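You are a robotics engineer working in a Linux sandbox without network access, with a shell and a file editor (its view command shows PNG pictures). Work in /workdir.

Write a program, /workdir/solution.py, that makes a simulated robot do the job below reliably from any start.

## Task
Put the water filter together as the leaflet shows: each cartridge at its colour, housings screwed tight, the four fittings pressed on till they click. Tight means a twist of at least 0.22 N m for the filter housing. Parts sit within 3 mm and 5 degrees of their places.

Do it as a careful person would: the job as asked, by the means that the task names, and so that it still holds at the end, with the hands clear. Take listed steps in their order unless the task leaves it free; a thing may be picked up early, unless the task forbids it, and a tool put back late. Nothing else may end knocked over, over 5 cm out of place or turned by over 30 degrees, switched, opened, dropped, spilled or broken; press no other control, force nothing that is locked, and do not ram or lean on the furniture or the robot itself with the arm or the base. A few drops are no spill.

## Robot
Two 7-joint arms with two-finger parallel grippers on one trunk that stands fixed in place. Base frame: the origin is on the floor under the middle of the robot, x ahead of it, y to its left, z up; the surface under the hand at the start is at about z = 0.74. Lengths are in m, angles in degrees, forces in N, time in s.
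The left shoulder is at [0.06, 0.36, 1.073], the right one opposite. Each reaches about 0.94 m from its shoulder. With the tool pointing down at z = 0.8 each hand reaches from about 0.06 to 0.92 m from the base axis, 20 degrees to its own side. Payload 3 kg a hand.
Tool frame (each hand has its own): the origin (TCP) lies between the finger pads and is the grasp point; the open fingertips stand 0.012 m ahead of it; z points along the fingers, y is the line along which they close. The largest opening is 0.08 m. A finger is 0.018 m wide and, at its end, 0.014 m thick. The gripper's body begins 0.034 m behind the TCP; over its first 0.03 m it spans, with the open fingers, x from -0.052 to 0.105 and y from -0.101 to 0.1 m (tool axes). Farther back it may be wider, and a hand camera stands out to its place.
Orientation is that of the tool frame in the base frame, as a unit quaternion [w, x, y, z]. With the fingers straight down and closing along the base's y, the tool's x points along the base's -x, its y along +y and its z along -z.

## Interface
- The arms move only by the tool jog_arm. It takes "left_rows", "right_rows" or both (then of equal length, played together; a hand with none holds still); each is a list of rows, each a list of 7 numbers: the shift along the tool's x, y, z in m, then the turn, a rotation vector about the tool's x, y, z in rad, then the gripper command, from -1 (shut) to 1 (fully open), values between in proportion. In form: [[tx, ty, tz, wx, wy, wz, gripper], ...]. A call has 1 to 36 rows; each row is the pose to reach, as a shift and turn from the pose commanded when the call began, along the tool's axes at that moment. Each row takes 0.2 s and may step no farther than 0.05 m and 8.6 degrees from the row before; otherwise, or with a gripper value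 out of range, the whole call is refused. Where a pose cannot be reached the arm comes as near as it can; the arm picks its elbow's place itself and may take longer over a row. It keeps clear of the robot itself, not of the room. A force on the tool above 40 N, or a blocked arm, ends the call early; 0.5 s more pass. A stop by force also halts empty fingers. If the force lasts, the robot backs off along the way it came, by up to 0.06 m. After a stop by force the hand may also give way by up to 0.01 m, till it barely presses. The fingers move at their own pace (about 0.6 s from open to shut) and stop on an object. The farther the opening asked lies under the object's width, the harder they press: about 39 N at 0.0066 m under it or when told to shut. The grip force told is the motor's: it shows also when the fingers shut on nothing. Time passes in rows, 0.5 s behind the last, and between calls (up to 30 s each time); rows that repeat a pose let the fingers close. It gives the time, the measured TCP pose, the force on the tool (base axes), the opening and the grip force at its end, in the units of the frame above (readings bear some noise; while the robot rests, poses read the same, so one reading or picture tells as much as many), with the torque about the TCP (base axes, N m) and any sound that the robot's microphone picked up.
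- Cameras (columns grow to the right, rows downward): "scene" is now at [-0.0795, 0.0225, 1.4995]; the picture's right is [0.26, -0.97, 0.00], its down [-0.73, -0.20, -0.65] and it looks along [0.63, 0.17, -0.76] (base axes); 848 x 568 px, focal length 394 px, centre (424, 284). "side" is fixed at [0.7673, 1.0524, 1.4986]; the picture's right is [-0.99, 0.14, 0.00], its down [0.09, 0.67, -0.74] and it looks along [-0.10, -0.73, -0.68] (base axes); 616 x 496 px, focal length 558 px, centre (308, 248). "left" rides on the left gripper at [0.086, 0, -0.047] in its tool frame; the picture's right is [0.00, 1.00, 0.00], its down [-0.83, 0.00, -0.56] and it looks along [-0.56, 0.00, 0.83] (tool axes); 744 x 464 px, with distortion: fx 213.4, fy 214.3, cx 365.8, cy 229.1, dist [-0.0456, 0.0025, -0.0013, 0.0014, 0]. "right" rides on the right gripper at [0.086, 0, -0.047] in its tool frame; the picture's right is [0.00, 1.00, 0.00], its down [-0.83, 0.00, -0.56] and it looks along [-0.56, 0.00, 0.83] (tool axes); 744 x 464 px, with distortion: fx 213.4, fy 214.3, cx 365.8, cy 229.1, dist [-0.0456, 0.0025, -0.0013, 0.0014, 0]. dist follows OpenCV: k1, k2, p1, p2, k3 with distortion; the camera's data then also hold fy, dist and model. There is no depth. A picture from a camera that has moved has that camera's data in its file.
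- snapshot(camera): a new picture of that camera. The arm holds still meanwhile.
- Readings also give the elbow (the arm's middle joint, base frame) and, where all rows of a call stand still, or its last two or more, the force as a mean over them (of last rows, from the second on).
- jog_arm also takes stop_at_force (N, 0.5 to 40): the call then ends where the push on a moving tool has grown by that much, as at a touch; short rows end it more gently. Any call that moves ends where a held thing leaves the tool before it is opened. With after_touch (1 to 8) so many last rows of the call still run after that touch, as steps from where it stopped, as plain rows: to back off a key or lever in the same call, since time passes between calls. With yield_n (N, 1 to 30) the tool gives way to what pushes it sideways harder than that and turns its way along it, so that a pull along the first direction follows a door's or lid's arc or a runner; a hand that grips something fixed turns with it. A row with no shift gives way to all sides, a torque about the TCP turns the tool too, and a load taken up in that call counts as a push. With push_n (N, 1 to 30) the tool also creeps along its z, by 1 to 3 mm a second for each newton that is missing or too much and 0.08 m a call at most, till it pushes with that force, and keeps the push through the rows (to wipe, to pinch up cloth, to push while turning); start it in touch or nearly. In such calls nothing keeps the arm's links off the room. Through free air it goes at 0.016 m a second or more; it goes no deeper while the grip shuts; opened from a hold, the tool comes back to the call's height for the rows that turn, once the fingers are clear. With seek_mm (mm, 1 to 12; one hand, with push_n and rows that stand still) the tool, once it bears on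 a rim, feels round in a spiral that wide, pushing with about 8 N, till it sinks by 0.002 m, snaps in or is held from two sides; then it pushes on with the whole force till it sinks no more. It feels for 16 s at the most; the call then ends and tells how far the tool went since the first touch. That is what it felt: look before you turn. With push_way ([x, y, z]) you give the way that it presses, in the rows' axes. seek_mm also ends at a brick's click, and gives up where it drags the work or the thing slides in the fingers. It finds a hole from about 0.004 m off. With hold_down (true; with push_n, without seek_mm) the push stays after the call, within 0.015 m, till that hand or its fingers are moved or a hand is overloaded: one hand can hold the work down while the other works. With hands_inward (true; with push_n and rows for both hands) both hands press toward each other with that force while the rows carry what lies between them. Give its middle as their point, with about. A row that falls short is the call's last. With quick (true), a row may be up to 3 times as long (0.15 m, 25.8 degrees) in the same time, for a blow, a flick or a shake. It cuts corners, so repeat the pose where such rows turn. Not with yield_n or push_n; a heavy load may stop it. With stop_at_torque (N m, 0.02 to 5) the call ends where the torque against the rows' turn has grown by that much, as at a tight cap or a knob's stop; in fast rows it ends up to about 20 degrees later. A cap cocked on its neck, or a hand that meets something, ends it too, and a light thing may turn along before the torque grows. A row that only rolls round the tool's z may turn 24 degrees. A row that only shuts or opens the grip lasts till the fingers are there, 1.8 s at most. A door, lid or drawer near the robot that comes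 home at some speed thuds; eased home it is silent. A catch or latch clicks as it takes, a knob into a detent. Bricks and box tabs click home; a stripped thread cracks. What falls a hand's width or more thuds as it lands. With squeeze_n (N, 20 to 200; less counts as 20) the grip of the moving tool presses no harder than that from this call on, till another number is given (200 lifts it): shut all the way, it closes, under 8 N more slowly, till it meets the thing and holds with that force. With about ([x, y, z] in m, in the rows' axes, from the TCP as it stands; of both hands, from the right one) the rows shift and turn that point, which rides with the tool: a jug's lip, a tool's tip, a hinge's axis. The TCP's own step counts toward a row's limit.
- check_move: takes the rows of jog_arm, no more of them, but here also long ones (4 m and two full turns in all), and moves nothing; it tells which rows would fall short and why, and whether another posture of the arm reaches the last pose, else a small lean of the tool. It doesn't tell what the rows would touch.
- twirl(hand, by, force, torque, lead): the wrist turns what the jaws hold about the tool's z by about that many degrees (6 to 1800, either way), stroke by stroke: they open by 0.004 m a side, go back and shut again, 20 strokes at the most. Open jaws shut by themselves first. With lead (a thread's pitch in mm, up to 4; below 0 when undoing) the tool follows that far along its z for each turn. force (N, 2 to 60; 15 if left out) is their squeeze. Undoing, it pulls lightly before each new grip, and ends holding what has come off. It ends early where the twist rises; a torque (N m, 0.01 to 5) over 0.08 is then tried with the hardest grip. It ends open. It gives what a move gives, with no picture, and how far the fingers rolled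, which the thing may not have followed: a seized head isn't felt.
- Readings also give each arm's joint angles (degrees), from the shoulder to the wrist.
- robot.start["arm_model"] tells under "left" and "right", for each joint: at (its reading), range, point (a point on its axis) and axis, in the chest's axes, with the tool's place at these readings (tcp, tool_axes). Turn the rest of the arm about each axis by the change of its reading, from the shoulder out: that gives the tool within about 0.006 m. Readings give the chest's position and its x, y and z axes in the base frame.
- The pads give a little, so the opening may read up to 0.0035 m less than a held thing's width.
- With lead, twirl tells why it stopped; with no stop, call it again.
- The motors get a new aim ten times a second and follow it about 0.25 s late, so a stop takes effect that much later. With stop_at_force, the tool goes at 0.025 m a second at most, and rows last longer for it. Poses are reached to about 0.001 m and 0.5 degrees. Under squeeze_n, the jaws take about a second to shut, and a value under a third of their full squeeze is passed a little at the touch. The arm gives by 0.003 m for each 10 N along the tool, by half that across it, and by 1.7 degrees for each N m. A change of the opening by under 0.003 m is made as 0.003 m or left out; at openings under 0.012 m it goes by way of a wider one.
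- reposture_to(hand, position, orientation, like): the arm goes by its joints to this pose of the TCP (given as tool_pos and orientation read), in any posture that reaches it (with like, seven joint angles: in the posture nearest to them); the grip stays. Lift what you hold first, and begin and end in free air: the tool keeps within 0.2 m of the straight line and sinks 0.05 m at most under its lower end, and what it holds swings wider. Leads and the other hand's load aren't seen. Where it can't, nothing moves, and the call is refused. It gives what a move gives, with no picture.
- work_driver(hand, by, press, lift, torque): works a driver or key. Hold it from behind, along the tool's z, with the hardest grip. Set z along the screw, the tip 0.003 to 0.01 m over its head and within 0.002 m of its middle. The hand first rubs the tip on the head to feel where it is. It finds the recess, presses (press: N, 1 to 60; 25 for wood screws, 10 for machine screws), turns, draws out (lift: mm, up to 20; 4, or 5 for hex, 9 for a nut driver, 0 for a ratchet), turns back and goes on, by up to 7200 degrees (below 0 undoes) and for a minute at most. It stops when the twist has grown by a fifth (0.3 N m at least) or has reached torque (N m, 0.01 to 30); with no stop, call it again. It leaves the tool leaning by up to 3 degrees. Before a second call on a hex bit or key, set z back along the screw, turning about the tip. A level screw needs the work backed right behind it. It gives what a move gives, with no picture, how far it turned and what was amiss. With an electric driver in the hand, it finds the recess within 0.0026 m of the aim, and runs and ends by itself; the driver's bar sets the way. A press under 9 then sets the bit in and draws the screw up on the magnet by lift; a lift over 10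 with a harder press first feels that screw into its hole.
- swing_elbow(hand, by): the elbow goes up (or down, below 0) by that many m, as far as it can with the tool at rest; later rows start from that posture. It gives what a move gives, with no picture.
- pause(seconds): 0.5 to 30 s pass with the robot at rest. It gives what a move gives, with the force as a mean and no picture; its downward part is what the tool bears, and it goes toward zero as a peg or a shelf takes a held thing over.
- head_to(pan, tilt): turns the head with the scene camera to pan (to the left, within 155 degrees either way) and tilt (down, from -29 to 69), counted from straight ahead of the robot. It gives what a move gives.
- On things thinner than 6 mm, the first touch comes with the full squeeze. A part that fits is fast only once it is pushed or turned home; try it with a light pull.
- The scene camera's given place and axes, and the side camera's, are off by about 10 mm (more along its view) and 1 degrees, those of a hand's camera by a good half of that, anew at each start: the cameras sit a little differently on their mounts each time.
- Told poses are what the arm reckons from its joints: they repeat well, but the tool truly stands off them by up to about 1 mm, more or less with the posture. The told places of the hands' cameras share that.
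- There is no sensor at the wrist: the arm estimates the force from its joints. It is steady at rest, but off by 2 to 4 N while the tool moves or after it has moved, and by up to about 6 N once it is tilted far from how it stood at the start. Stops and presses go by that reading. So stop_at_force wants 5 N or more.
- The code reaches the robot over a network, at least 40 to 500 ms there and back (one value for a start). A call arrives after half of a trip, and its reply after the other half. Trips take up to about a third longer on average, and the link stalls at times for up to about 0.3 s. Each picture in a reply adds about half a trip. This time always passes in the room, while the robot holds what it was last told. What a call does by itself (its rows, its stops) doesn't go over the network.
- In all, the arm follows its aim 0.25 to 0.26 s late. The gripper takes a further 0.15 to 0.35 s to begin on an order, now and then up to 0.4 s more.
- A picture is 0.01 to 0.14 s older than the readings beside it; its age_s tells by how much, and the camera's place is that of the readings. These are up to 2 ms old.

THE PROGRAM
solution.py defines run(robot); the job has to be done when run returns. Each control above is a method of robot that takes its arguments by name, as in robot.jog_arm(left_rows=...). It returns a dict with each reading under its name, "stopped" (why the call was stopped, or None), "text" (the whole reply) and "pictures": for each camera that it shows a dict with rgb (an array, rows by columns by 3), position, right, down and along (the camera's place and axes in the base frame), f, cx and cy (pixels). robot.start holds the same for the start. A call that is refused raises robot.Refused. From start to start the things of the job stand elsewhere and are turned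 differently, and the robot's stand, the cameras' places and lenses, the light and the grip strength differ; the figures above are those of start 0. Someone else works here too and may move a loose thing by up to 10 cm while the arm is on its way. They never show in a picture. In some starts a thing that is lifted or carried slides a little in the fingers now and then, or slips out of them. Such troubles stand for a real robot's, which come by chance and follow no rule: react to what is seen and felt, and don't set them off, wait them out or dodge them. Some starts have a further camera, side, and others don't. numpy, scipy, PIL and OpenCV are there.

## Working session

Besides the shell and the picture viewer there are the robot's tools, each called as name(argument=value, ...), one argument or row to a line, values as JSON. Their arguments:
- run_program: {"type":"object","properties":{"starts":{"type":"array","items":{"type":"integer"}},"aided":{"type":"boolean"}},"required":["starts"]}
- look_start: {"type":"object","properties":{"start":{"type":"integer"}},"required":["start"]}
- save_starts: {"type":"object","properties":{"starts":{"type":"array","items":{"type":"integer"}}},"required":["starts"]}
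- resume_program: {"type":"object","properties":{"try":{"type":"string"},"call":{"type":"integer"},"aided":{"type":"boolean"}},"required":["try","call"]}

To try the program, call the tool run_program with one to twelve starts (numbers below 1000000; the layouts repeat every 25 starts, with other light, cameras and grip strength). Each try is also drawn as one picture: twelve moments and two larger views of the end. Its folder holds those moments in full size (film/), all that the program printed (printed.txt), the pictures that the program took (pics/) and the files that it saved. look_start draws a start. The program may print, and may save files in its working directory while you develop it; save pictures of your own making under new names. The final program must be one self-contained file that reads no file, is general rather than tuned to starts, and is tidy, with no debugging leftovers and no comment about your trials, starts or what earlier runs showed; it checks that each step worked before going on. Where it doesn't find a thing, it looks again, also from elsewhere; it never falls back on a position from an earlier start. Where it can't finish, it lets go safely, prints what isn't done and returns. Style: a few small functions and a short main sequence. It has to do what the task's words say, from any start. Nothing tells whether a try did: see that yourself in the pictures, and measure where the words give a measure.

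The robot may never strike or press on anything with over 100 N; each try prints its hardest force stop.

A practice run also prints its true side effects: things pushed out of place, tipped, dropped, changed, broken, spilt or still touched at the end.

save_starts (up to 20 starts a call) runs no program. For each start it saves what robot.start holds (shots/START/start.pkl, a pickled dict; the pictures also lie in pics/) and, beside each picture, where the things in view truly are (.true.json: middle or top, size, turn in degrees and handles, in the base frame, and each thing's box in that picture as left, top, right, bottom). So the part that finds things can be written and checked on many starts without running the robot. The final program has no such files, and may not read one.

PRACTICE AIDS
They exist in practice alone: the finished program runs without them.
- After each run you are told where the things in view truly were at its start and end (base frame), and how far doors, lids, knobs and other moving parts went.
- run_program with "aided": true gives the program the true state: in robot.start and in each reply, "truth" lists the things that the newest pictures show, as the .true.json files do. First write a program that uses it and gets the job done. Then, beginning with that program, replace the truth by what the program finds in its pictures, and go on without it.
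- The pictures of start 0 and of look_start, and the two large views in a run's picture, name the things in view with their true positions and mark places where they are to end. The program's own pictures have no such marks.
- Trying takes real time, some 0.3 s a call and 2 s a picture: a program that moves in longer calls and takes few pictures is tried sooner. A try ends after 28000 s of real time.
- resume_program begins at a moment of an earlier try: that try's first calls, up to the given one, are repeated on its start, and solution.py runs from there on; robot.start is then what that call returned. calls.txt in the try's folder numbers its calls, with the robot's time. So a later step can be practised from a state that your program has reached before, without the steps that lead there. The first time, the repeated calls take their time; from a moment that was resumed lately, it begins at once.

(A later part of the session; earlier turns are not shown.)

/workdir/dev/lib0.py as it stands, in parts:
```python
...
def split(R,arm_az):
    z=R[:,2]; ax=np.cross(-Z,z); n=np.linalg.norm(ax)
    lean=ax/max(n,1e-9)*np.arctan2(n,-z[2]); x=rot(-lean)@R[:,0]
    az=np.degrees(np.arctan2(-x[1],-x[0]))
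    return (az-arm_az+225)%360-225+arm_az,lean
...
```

View /workdir/tmp/a.png

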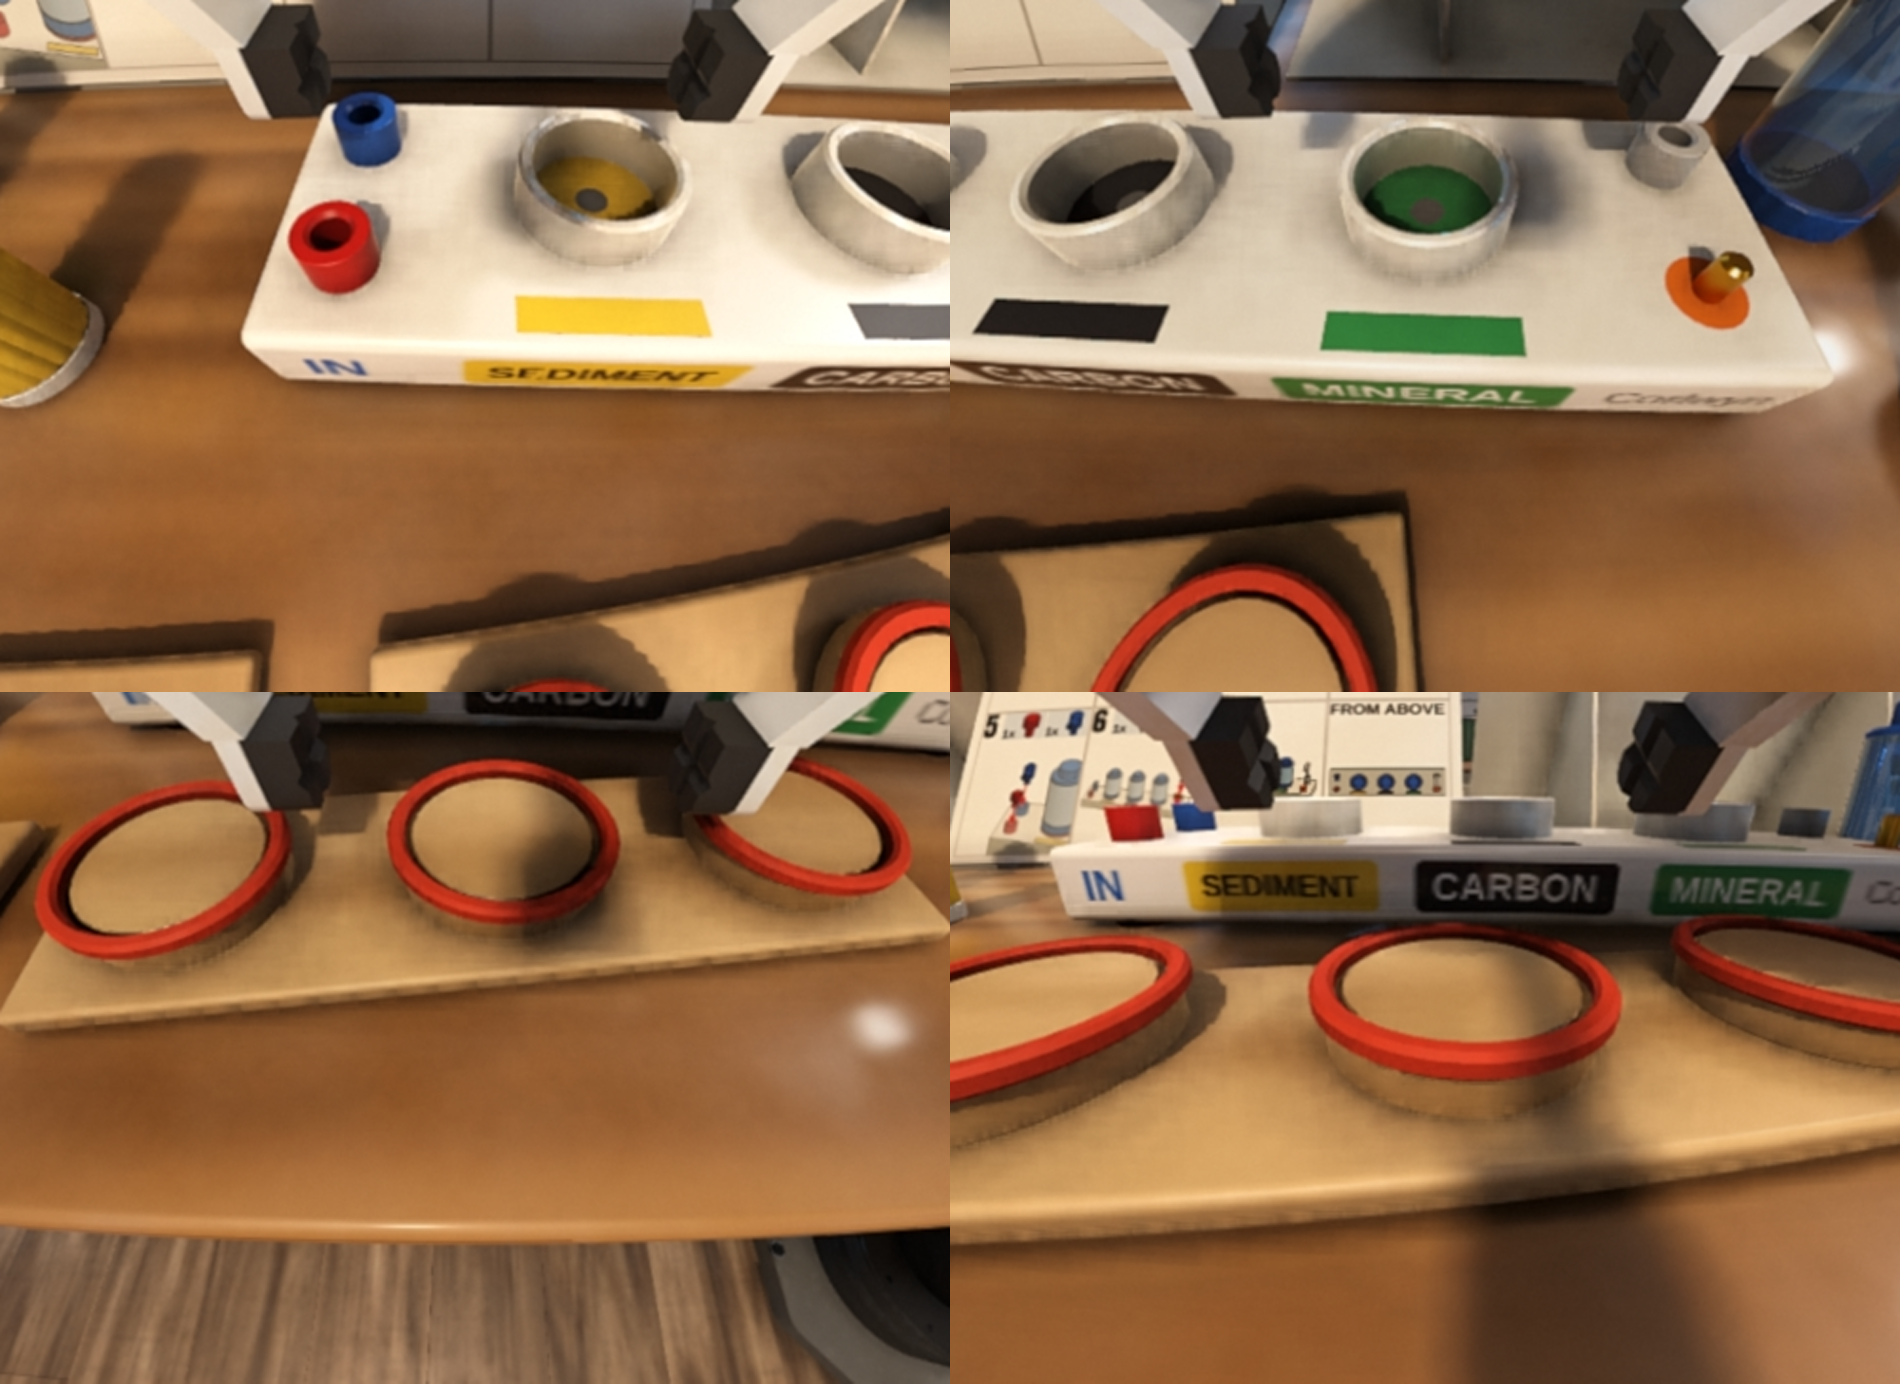

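View /workdir/tmp/b.png

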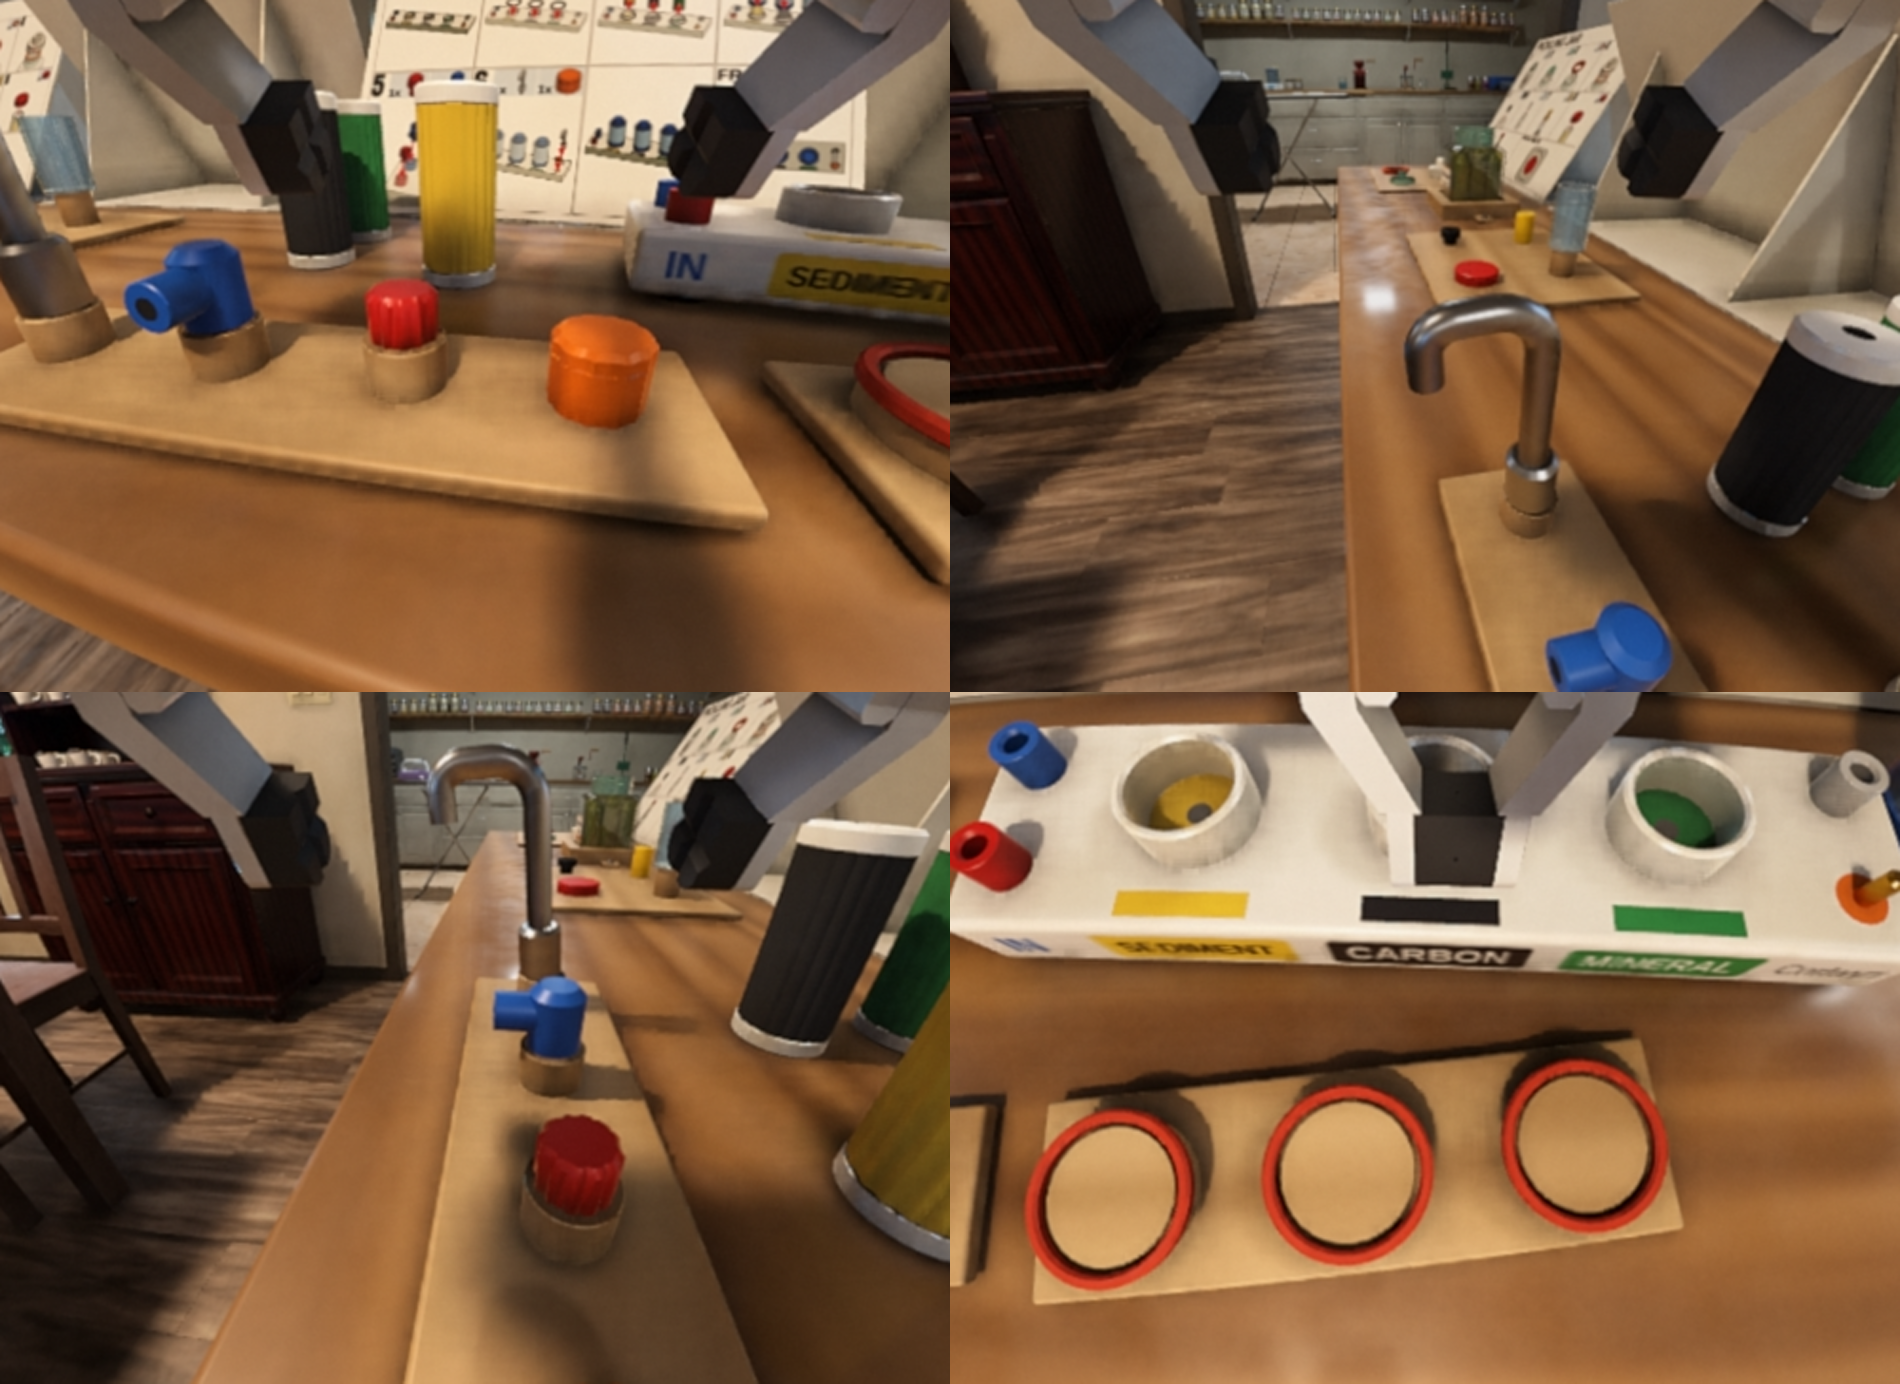

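```bash
cd /workdir; cat > dev/vis0.py <<'E'
import numpy as np, cv2, pickle
from scipy.spatial.transform import Rotation as Rot
from scipy.optimize import least_squares
np.set_printoptions(precision=4,suppress=True,linewidth=160)
Z=np.array([0,0,1.])
def rot(v): return cv2.Rodrigues(np.asarray(v,float))[0]
class View:
    def __init__(s,d):
        if isinstance(d,str): d=pickle.load(open(d,'rb'))
        s.d=d; s.rgb=d['rgb'].astype(np.float32)
        s.R0=Rot.from_matrix(np.c_[d['right'],d['down'],d['along']]).as_matrix(); s.t0=np.array(d['position'])
        s.f=np.array([d['f'],d.get('fy',d['f'])]); s.c=np.array([d['cx'],d['cy']]); s.dist=np.array(d.get('dist',np.zeros(5)),float)
    def pose(s,m): return s.R0@rot(m[3:6]), s.t0+s.R0@m[:3]
    def proj(s,P,m):
        R,t=s.pose(m); q=(P-t)@R; z=np.maximum(q[...,2],1e-3); x,y=q[...,0]/z,q[...,1]/z
        k1,k2,p1,p2,k3=s.dist; r=np.minimum(x*x+y*y,9); g=1+r*(k1+r*(k2+r*k3))
        return np.stack([x*g+2*p1*x*y+p2*(r+2*x*x),y*g+p1*(r+2*y*y)+2*p2*x*y],-1)*s.f+s.c
    def ray(s,uv,m):
        K=np.array([[s.f[0],0,s.c[0]],[0,s.f[1],s.c[1]],[0,0,1]])
        n=cv2.undistortPointsIter(np.array(uv,float).reshape(-1,1,2),K,s.dist,None,None,(3,50,1e-9))[:,0]
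        R,t=s.pose(m); return t,np.c_[n,np.ones(len(n))]@R.T
    def at(s,uv,z,m):
        t,r=s.ray(uv,m); return t+r*((z-t[2])/r[:,2:])
    def sample(s,uv):
        uv=uv.astype(np.float32); return cv2.remap(s.rgb,uv[...,0],uv[...,1],cv2.INTER_CUBIC,borderValue=(np.nan,)*3)
    def edges(s,p,n,w,c):
        o=np.arange(-w-1,w+1.01,.25)
        I=s.sample(p[:,None]+n[:,None]*o[None,:,None]); g=(I[:,4:]-I[:,:-4]); o=o[2:-2]
        g=np.where(np.abs(c).sum(1)[:,None]>0,(g*c[:,None]).sum(-1),np.linalg.norm(g,axis=-1)); g=np.nan_to_num(g)
        from scipy.ndimage import gaussian_filter1d
        g=gaussian_filter1d(g,2,axis=1)
        k=np.clip(g.argmax(1),1,len(o)-2); i=np.arange(len(p)); a,b,e=g[i,k-1],g[i,k],g[i,k+1]
        off=o[k]+.25*.5*(a-e)/np.minimum(a-2*b+e,-1e-6)
        return p+n*off[:,None],(b>6)&(b>=a)&(b>=e)
def circle(c,r,n=24,a0=0,a1=2*np.pi):
    a=a0+(a1-a0)*(np.arange(n)+.5)/n; d=np.c_[np.cos(a),np.sin(a),0*a]
    return np.asarray(c)+r*d,np.c_[-d[:,1],d[:,0],0*a],-d
def line(a,b,inw,n=6,m=.15):
    a,b=np.array(a,float),np.array(b,float); t=np.linspace(m,1-m,n)[:,None]
    return a+(b-a)*t,np.tile((b-a)/np.linalg.norm(b-a),(n,1)),np.tile(np.array(inw,float),(n,1))
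def fit(views,model,x0,sig,widths=(10,6,3,2,2),mask=None):
    """model(x,view)-> m, list of (P,T,In,colour)"""
    x=np.array(x0,float); x0=x.copy(); sig=np.array(sig,float)
    for w in widths:
        obs=[]
        for v in views:
            m,cs=model(x,v); P,T,In=[np.vstack([c[k] for c in cs]) for k in range(3)]
            C=np.vstack([np.tile(c[3],(len(c[0]),1)) for c in cs]).astype(float)
            p=v.proj(P,m); t=v.proj(P+T*1e-4,m)-p; n=np.c_[-t[:,1],t[:,0]]; n/=np.linalg.norm(n,axis=1)[:,None]+1e-12
            n*=np.sign(((v.proj(P+In*1e-4,m)-p)*n).sum(1))[:,None]
            e,ok=v.edges(p,n,w,C); ok&=(p[:,1]<300)&(p[:,0]>8)&(p[:,0]<736)&(p[:,1]>8)
            obs.append((e,n,ok))
        def res(y):
            x=x0+y*sig; r=[]
            for v,(e,n,ok) in zip(views,obs):
                m,cs=model(x,v); r.append(((v.proj(np.vstack([c[0] for c in cs]),m)-e)*n).sum(1)[ok])
            return np.concatenate(r+[y*.05])
        s=least_squares(res,(x-x0)/np.where(sig>0,sig,1),loss='cauchy',f_scale=max(.3,w/5),max_nfev=15); x=x0+s.x*sig
    return x,s.fun[:-len(x)],obs
def draw(v,model,x,obs=None,k=3):
    im=cv2.resize(v.d['rgb'][...,::-1],None,fx=k,fy=k,interpolation=cv2.INTER_CUBIC)
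    m,cs=model(x,v)
    for c in cs:
        for p in v.proj(c[0],m): cv2.circle(im,tuple(np.round((p+.5)*k-.5).astype(int).clip(-9999,9999).tolist()),1,(255,0,255),-1)
    return im
E
cat > tmp/ba.py <<'E'
import sys; sys.path.insert(0,'dev')
from vis0 import *
r='runs/007_start3/'
views=[View(r+f'cal{i}.pkl') for i in range(10)]+[View(r+f'{n}.pkl') for n in('near0','near1','near2','fing1')]
names='mx my mz rx ry rz x y yaw ztop pitch sw sb sh zc rco cb pa pb1 pb2 zp rp ro rci rpi'.split()
YEL,BLK,GRN,RED,BLU=(.5,.5,-1),(-.4,-.4,-.4),(-1,0,0),(0,-.7,-.7),(-.7,-.7,0)
def model(x,v):
    g=dict(zip(names,x)); R=rot(Z*g['yaw']); o=np.array([g['x'],g['y'],0]); cs=[]
    for k,col in ((1,YEL),(0,BLK),(-1,GRN)):
        a0,a1,b0,b1,z=k*g['pitch']-g['sw'],k*g['pitch']+g['sw'],g['sb']-g['sh'],g['sb']+g['sh'],g['ztop']
        cs+=[(*line((a0,b0,z),(a1,b0,z),(0,1,0),10),col),(*line((a0,b1,z),(a1,b1,z),(0,-1,0),10),col),(*line((a0,b0,z),(a0,b1,z),(1,0,0),4,.25),col),(*line((a1,b0,z),(a1,b1,z),(-1,0,0),4,.25),col)]
    cs.append((*circle((-g['pa'],g['pb1'],g['ztop']),g['ro']),(0,-.3,-1)))
    if FULL:
        cam=(v.pose(x[:6])[1]-o)@R
        for b,col in((g['pb1'],RED),(g['pb2'],BLU)):
            c=np.array([g['pa'],b,0]); a=np.arctan2(*(cam-c)[1::-1])
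            cs.append((*circle(c+Z*g['zp'],g['rp'],12,a+1.9,a+4.38),col)); cs.append((*circle(c+Z*g['ztop'],g['rp'],12,a-1.2,a+1.2),col))
            cs.append((*circle(c+Z*g['zp'],g['rpi'],12),BLK))
        for k in(1,0,-1):
            c=np.array([k*g['pitch'],g['cb'],0])
            cs.append((*circle(c+Z*g['zc'],g['rci'],30),BLK))
            a=np.arctan2(*(cam-c)[1::-1])
            cs.append((*circle(c+Z*g['zc'],g['rco'],30),(.4,.4,.4)))
    return x[:6],[(P@R.T+o,T@R.T,I@R.T,c) for P,T,I,c in cs]
x0=np.array([0,0,0,0,0,0,.657,.292,np.radians(43),.772,.09,.022,.036,.005,.789,.0235,0,.162,.022,-.022,.786,.009,.01,.02,.005])
sig=np.array([.01]*3+[.02]*3+[.005,.005,.02]+[.005]*16)
FULL=False
x,res,obs=fit(views,model,x0,sig,(12,8,5,3,2))
print(dict(zip(names,x.round(5).tolist())),np.median(abs(res)),len(res))
FULL=True
x,res,obs=fit(views,model,x,sig,(4,3,2,1.5))
print(dict(zip(names,x.round(5).tolist())),np.median(abs(res)),len(res))
np.save('tmp/ba3.npy',x)
a=draw(views[10],model,x)[::-1,::-1][300:900,400:1900]; b=draw(views[12],model,x)[::-1,::-1][300:900,400:1900]
cv2.imwrite('tmp/a.png',np.vstack([a,b]))
E
time python3 tmp/ba.py
```

```text
{'mx': 0.00712, 'my': 0.00303, 'mz': 0.00581, 'rx': 0.0005, 'ry': -0.00188, 'rz': -0.00491, 'x': 0.65782, 'y': 0.29517, 'yaw': 0.75431, 'ztop': 0.77381, 'pitch': 0.08798, 'sw': 0.02385, 'sb': 0.03688, 'sh': 0.00487, 'zc': 0.789, 'rco': 0.0235, 'cb': -0.0, 'pa': 0.16193, 'pb1': 0.02285, 'pb2': -0.022, 'zp': 0.786, 'rp': 0.009, 'ro': 0.01071, 'rci': 0.02, 'rpi': 0.005} 0.15686823441171138 1336
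{'mx': 0.00713, 'my': 0.00299, 'mz': 0.00576, 'rx': 0.00033, 'ry': -0.00192, 'rz': -0.00497, 'x': 0.6583, 'y': 0.29465, 'yaw': 0.75434, 'ztop': 0.77382, 'pitch': 0.08796, 'sw': 0.02386, 'sb': 0.03762, 'sh': 0.00487, 'zc': 0.78861, 'rco': 0.02336, 'cb': -0.00021, 'pa': 0.1619, 'pb1': 0.02358, 'pb2': -0.02396, 'zp': 0.78237, 'rp': 0.01107, 'ro': 0.01071, 'rci': 0.01949, 'rpi': 0.00517} 0.2110343552488228 3528
real	0m19.265s
user	0m27.880s
sys	0m0.132s
```

View /workdir/tmp/a.png

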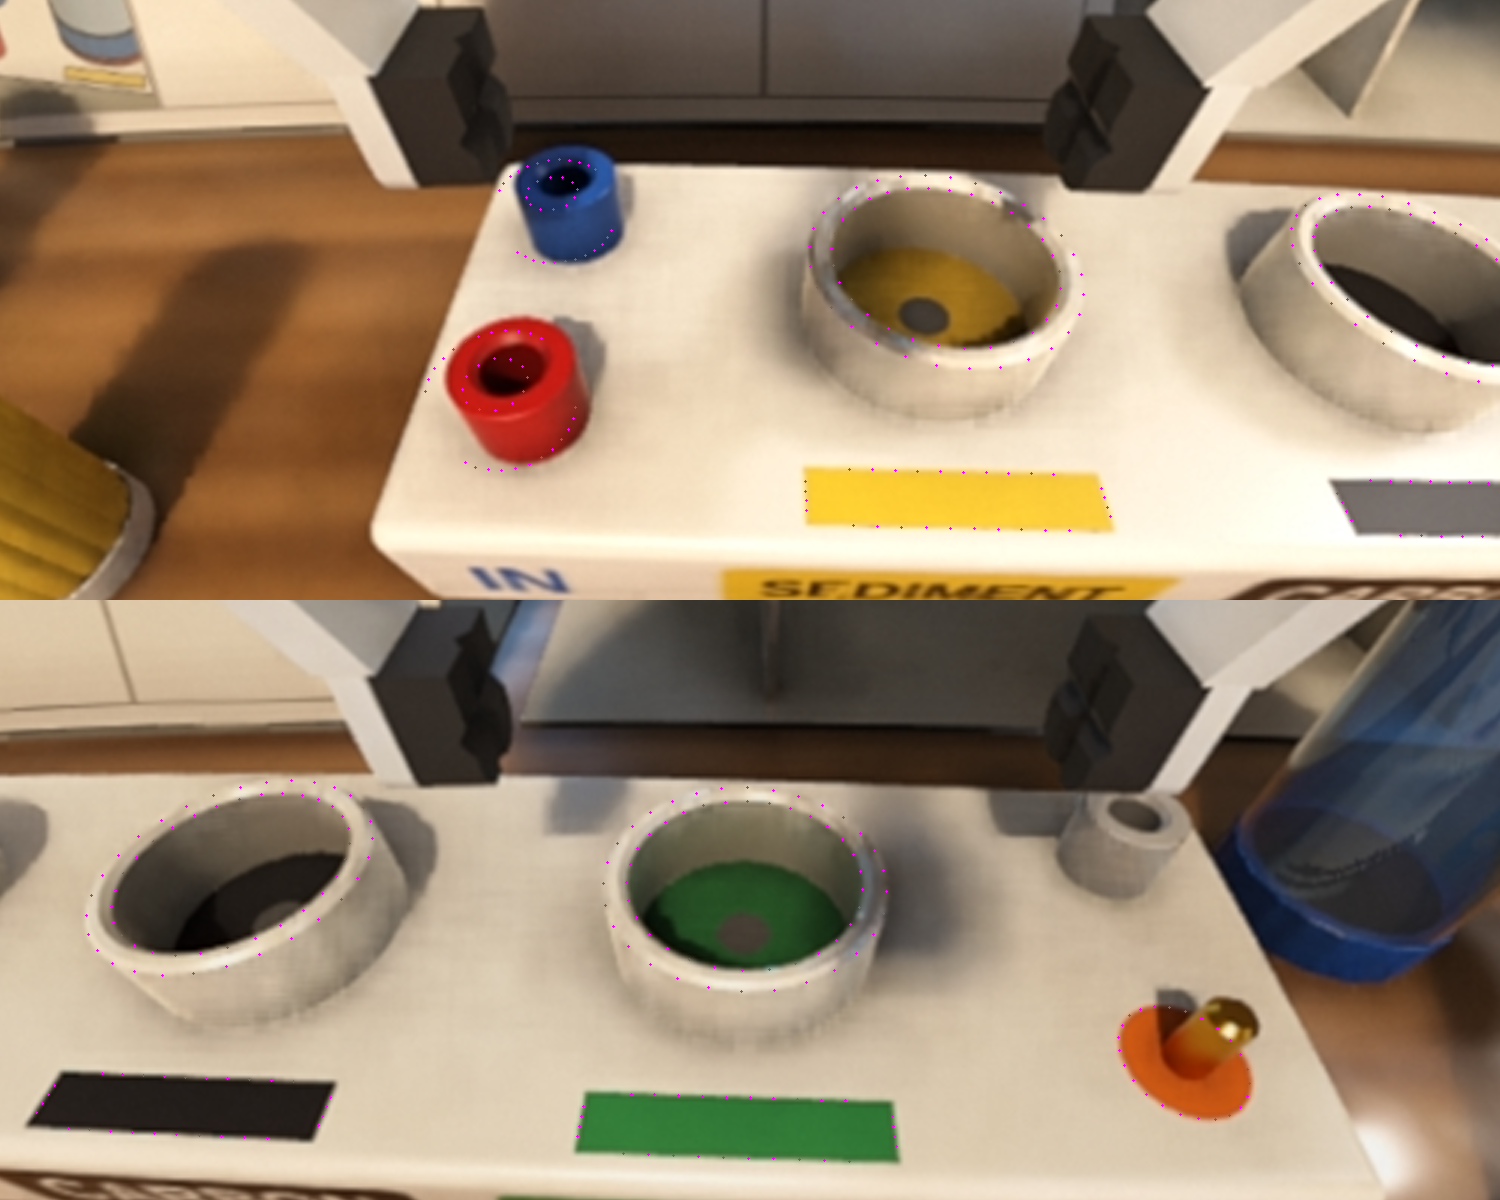

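```bash
cd /workdir; cat > tmp/ba.py <<'E'
import sys; sys.path.insert(0,'dev')
from vis0 import *
r='runs/007_start3/'
views=[View(r+f'cal{i}.pkl') for i in range(10)]+[View(r+f'{n}.pkl') for n in('near0','near1','near2','fing1')]
P0=dict(mx=.00713,my=.003,mz=.0058,rx=.0003,ry=-.0019,rz=-.005,x=.6583,y=.29465,yaw=.7543,ztop=.7738,pitch=.088,sw=.02386,sb=.0376,sh=.0049,sa=0,zc=.7886,rco=.0233,rci=.0195,
 oa=-.162,ob=.0236,ro=.0107,ra=.159,rb=.0236,ba=.159,bb=-.024,zp=.786,rp=.0095,rpi=.005,ga=-.162,gb=-.022,gz=.786,gi=.005,e0=.185,e1=-.185,e2=.048,e3=-.048,ze=.773,zf=.765,rf=.005)
names=list(P0)
YEL,BLK,GRN,RED,BLU=(.5,.5,-1),(-.4,-.4,-.4),(-1,0,0),(0,-.7,-.7),(-.7,-.7,0)
def model(x,v):
    g=dict(zip(names,x)); R=rot(Z*g['yaw']); o=np.array([g['x'],g['y'],0]); cs=[]
    for k,col in ((1,YEL),(0,BLK),(-1,GRN)):
        a0,a1,b0,b1,z=g['sa']+k*g['pitch']-g['sw'],g['sa']+k*g['pitch']+g['sw'],g['sb']-g['sh'],g['sb']+g['sh'],g['ztop']
        cs+=[(*line((a0,b0,z),(a1,b0,z),(0,1,0),10),col),(*line((a0,b1,z),(a1,b1,z),(0,-1,0),10),col),(*line((a0,b0,z),(a0,b1,z),(1,0,0),4,.25),col),(*line((a1,b0,z),(a1,b1,z),(-1,0,0),4,.25),col)]
    cs.append((*circle((g['oa'],g['ob'],g['ztop']),g['ro']),(0,-.3,-1)))
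    cam=(v.pose(x[:6])[1]-o)@R
    for a_,b,col in((g['ra'],g['rb'],RED),(g['ba'],g['bb'],BLU)):
        c=np.array([a_,b,0]); a=np.arctan2(*(cam-c)[1::-1])
        cs.append((*circle(c+Z*g['zp'],g['rp'],12,a+1.9,a+4.38),col)); cs.append((*circle(c+Z*g['ztop'],g['rp'],12,a-1.2,a+1.2),col))
        cs.append((*circle(c+Z*g['zp'],g['rpi'],12),BLK))
    cs.append((*circle((g['ga'],g['gb'],g['gz']),g['gi'],16),BLK))
    for k in(1,0,-1):
        c=np.array([k*g['pitch'],0,0])
        cs.append((*circle(c+Z*g['zc'],g['rci'],30),BLK))
        cs.append((*circle(c+Z*g['zc'],g['rco'],30),(.4,.4,.4)))
    cs.append((*circle((-g['pitch'],0,g['zf']),g['rf'],12),(1,0,0)))
    W=(0,0,1);z=g['ze']
    cs+=[(*line((g['e0'],-.048,z),(g['e0'],.048,z),(-1,0,0),6),W),(*line((g['e1'],-.048,z),(g['e1'],.048,z),(1,0,0),6),W),(*line((-.18,g['e2'],z),(.18,g['e2'],z),(0,-1,0),12),W),(*line((-.18,g['e3'],z),(.18,g['e3'],z),(0,1,0),12),W)]
    return x[:6],[(P@R.T+o,T@R.T,I@R.T,c) for P,T,I,c in cs]
x0=np.array(list(P0.values()),float)
sig=np.array([.01]*3+[.02]*3+[.005,.005,.02]+[.005]*(len(x0)-9))
x,res,obs=fit(views,model,x0,sig,(5,4,3,2,1.5))
print(dict(zip(names,x.round(5).tolist())),np.median(abs(res)),len(res))
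np.save('tmp/ba3.npy',x)
a=draw(views[10],model,x)[::-1,::-1][300:900,400:1900]; b=draw(views[12],model,x)[::-1,::-1][300:900,400:1900]
cv2.imwrite('tmp/a.png',np.vstack([a,b]))
E
time OMP_NUM_THREADS=1 python3 tmp/ba.py
```

```text
{'mx': 0.00721, 'my': 0.00326, 'mz': 0.0057, 'rx': 0.00159, 'ry': -0.00238, 'rz': -0.0049, 'x': 0.65848, 'y': 0.29446, 'yaw': 0.7543, 'ztop': 0.77398, 'pitch': 0.08794, 'sw': 0.02386, 'sb': 0.03784, 'sh': 0.00487, 'sa': 3e-05, 'zc': 0.78871, 'rco': 0.02335, 'rci': 0.01948, 'oa': -0.16194, 'ob': 0.02384, 'ro': 0.01071, 'ra': 0.15811, 'rb': 0.02368, 'ba': 0.15801, 'bb': -0.02228, 'zp': 0.78659, 'rp': 0.01006, 'rpi': 0.00489, 'ga': -0.16176, 'gb': -0.02202, 'gz': 0.78683, 'gi': 0.00496, 'e0': 0.18002, 'e1': -0.18821, 'e2': 0.0481, 'e3': -0.04734, 'ze': 0.77227, 'zf': 0.77421, 'rf': 0.00508} 0.21202176827381838 4349
real	0m24.631s
user	0m24.533s
sys	0m0.088s
```

View /workdir/tmp/a.png

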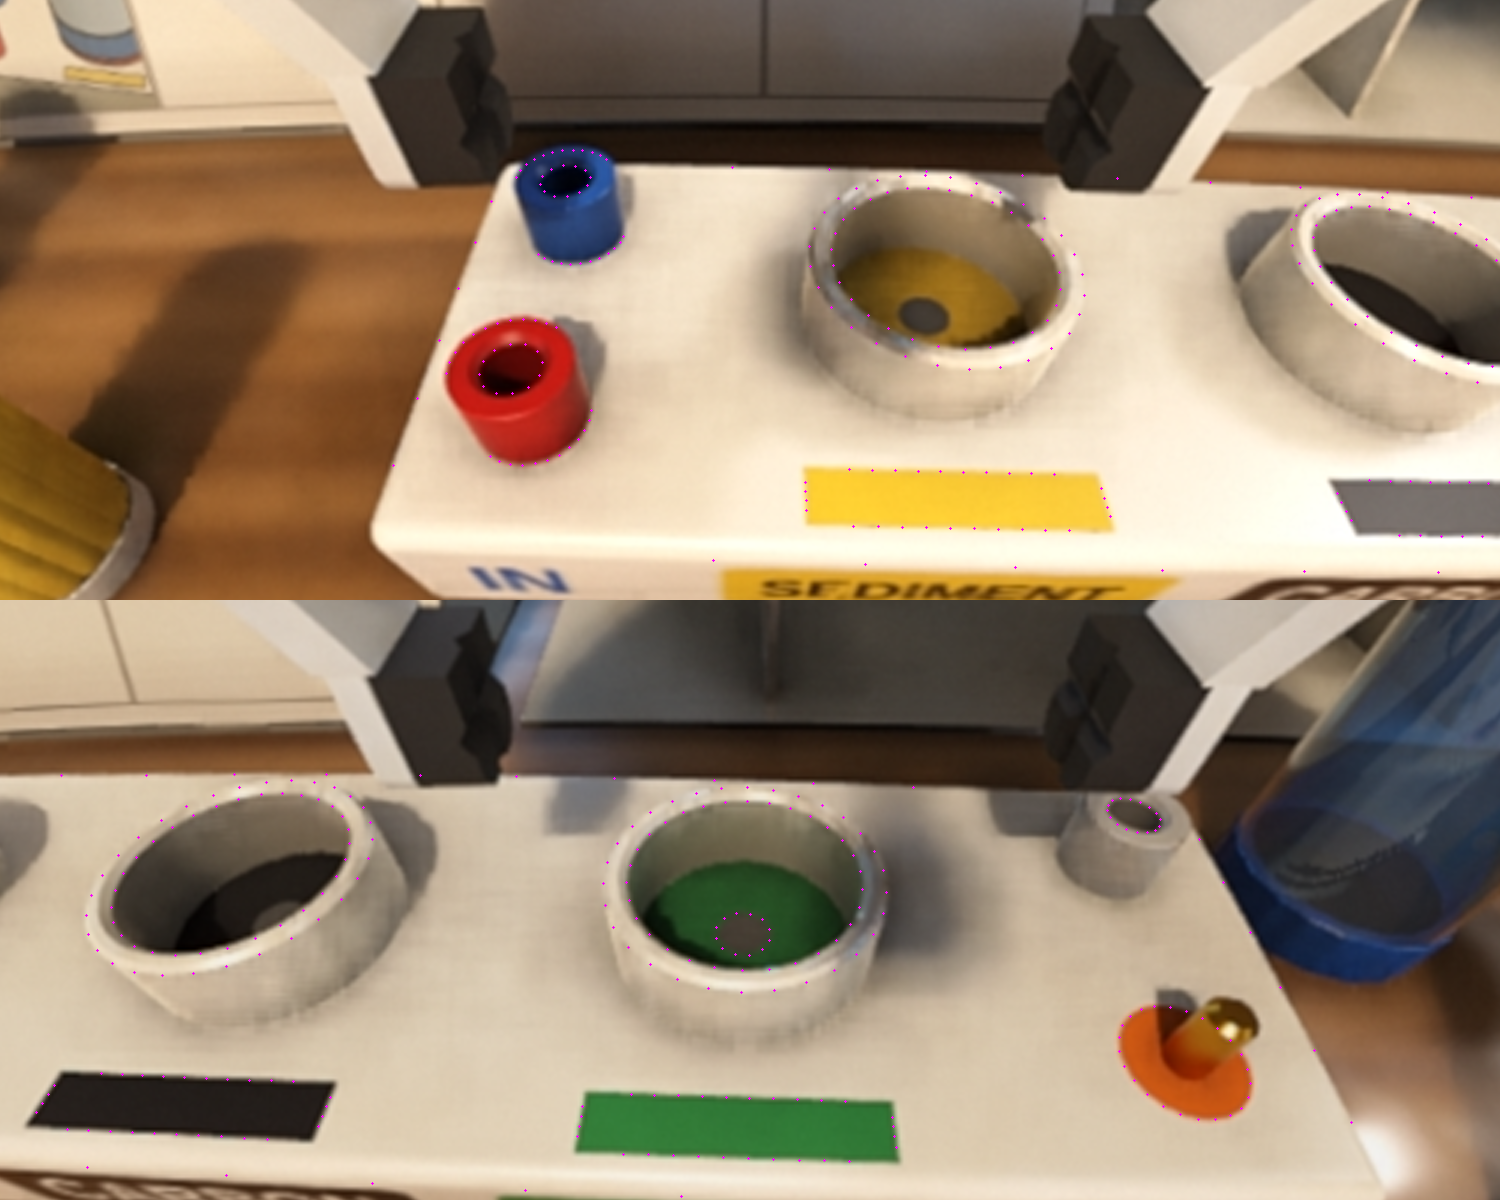

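```bash
cd /workdir; cat > tmp/meas.py <<'E'
import sys; sys.path.insert(0,'dev')
from vis0 import *
M=np.load('tmp/ba3.npy')[:6]
def rect(v,c,e1,e2,r1,r2,s=8000):
    a=np.arange(*r1,1/s); b=np.arange(r2[1],r2[0],-1/s)
    P=np.array(c)+a[None,:,None]*e1+b[:,None,None]*e2
    im=np.nan_to_num(v.sample(v.proj(P,M))).clip(0,255); im=(255*(im/255)**.7).astype(np.uint8)[...,::-1].copy()
    for k in range(int(np.ceil(r1[0]*200)),int(r1[1]*200)+1):
        x=int(round((k/200-r1[0])*s)); im[::4 if k%2==0 else 12,min(x,im.shape[1]-1)]=(255,255,0)
        if k%2==0: cv2.putText(im,str(k*5),(x+2,12),0,.4,(0,255,255))
    for k in range(int(np.ceil(r2[0]*200)),int(r2[1]*200)+1):
        y=int(round((r2[1]-k/200)*s)); im[min(y,im.shape[0]-1),::4 if k%2==0 else 12]=(255,255,0)
        if k%2==0: cv2.putText(im,str(k*5),(2,y-2),0,.4,(0,255,255))
    return im
def side(v,c,r1,r2,e1=None,s=8000):
    c=np.array([*c,0]); d=c-v.pose(M)[1]; d[2]=0; d/=np.linalg.norm(d)
    return rect(v,c,np.cross(d,Z) if e1 is None else e1,Z,r1,r2,s)
def hcat(ims):
    h=max(i.shape[0] for i in ims); return np.hstack([np.pad(i,((0,h-i.shape[0]),(0,4),(0,0))) for i in ims])
def vcat(ims):
    w=max(i.shape[1] for i in ims); return np.vstack([np.pad(i,((0,4),(0,w-i.shape[1]),(0,0))) for i in ims])
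if __name__=='__main__':
    r='runs/007_start3/'
    ya=np.radians(46); b=np.array([-np.sin(ya),np.cos(ya),0])
    top=[side(View(r+'fit3.pkl'),(.807+.001+.0115,.661-.011),(-.05,.015),(.74,.862),-b),
         side(View('runs/005_start3/hou1.pkl'),(.425,.155),(-.035,.035),(.735,.857)),
         side(View(r+'fit0.pkl'),(.826,.506),(-.025,.025),(.735,.84))]
    bot=[side(View(r+'fit3.pkl'),(.777+.001+.004,.608-.0038),(-.025,.015),(.745,.79),-b,12000),
         side(View(r+'fit0.pkl'),(.735,.571),(-.015,.015),(.745,.79),None,12000),
         side(View(r+'fit0.pkl'),(.703,.533),(-.018,.018),(.74,.785),None,12000),
         side(View(r+'seal2.pkl'),(.592,.402),(-.0,.035),(.735,.78),None,12000)]
    cv2.imwrite('tmp/a.png',vcat([hcat(top),hcat(bot)]))
E
python3 tmp/meas.py
```

```text
(no output)
```

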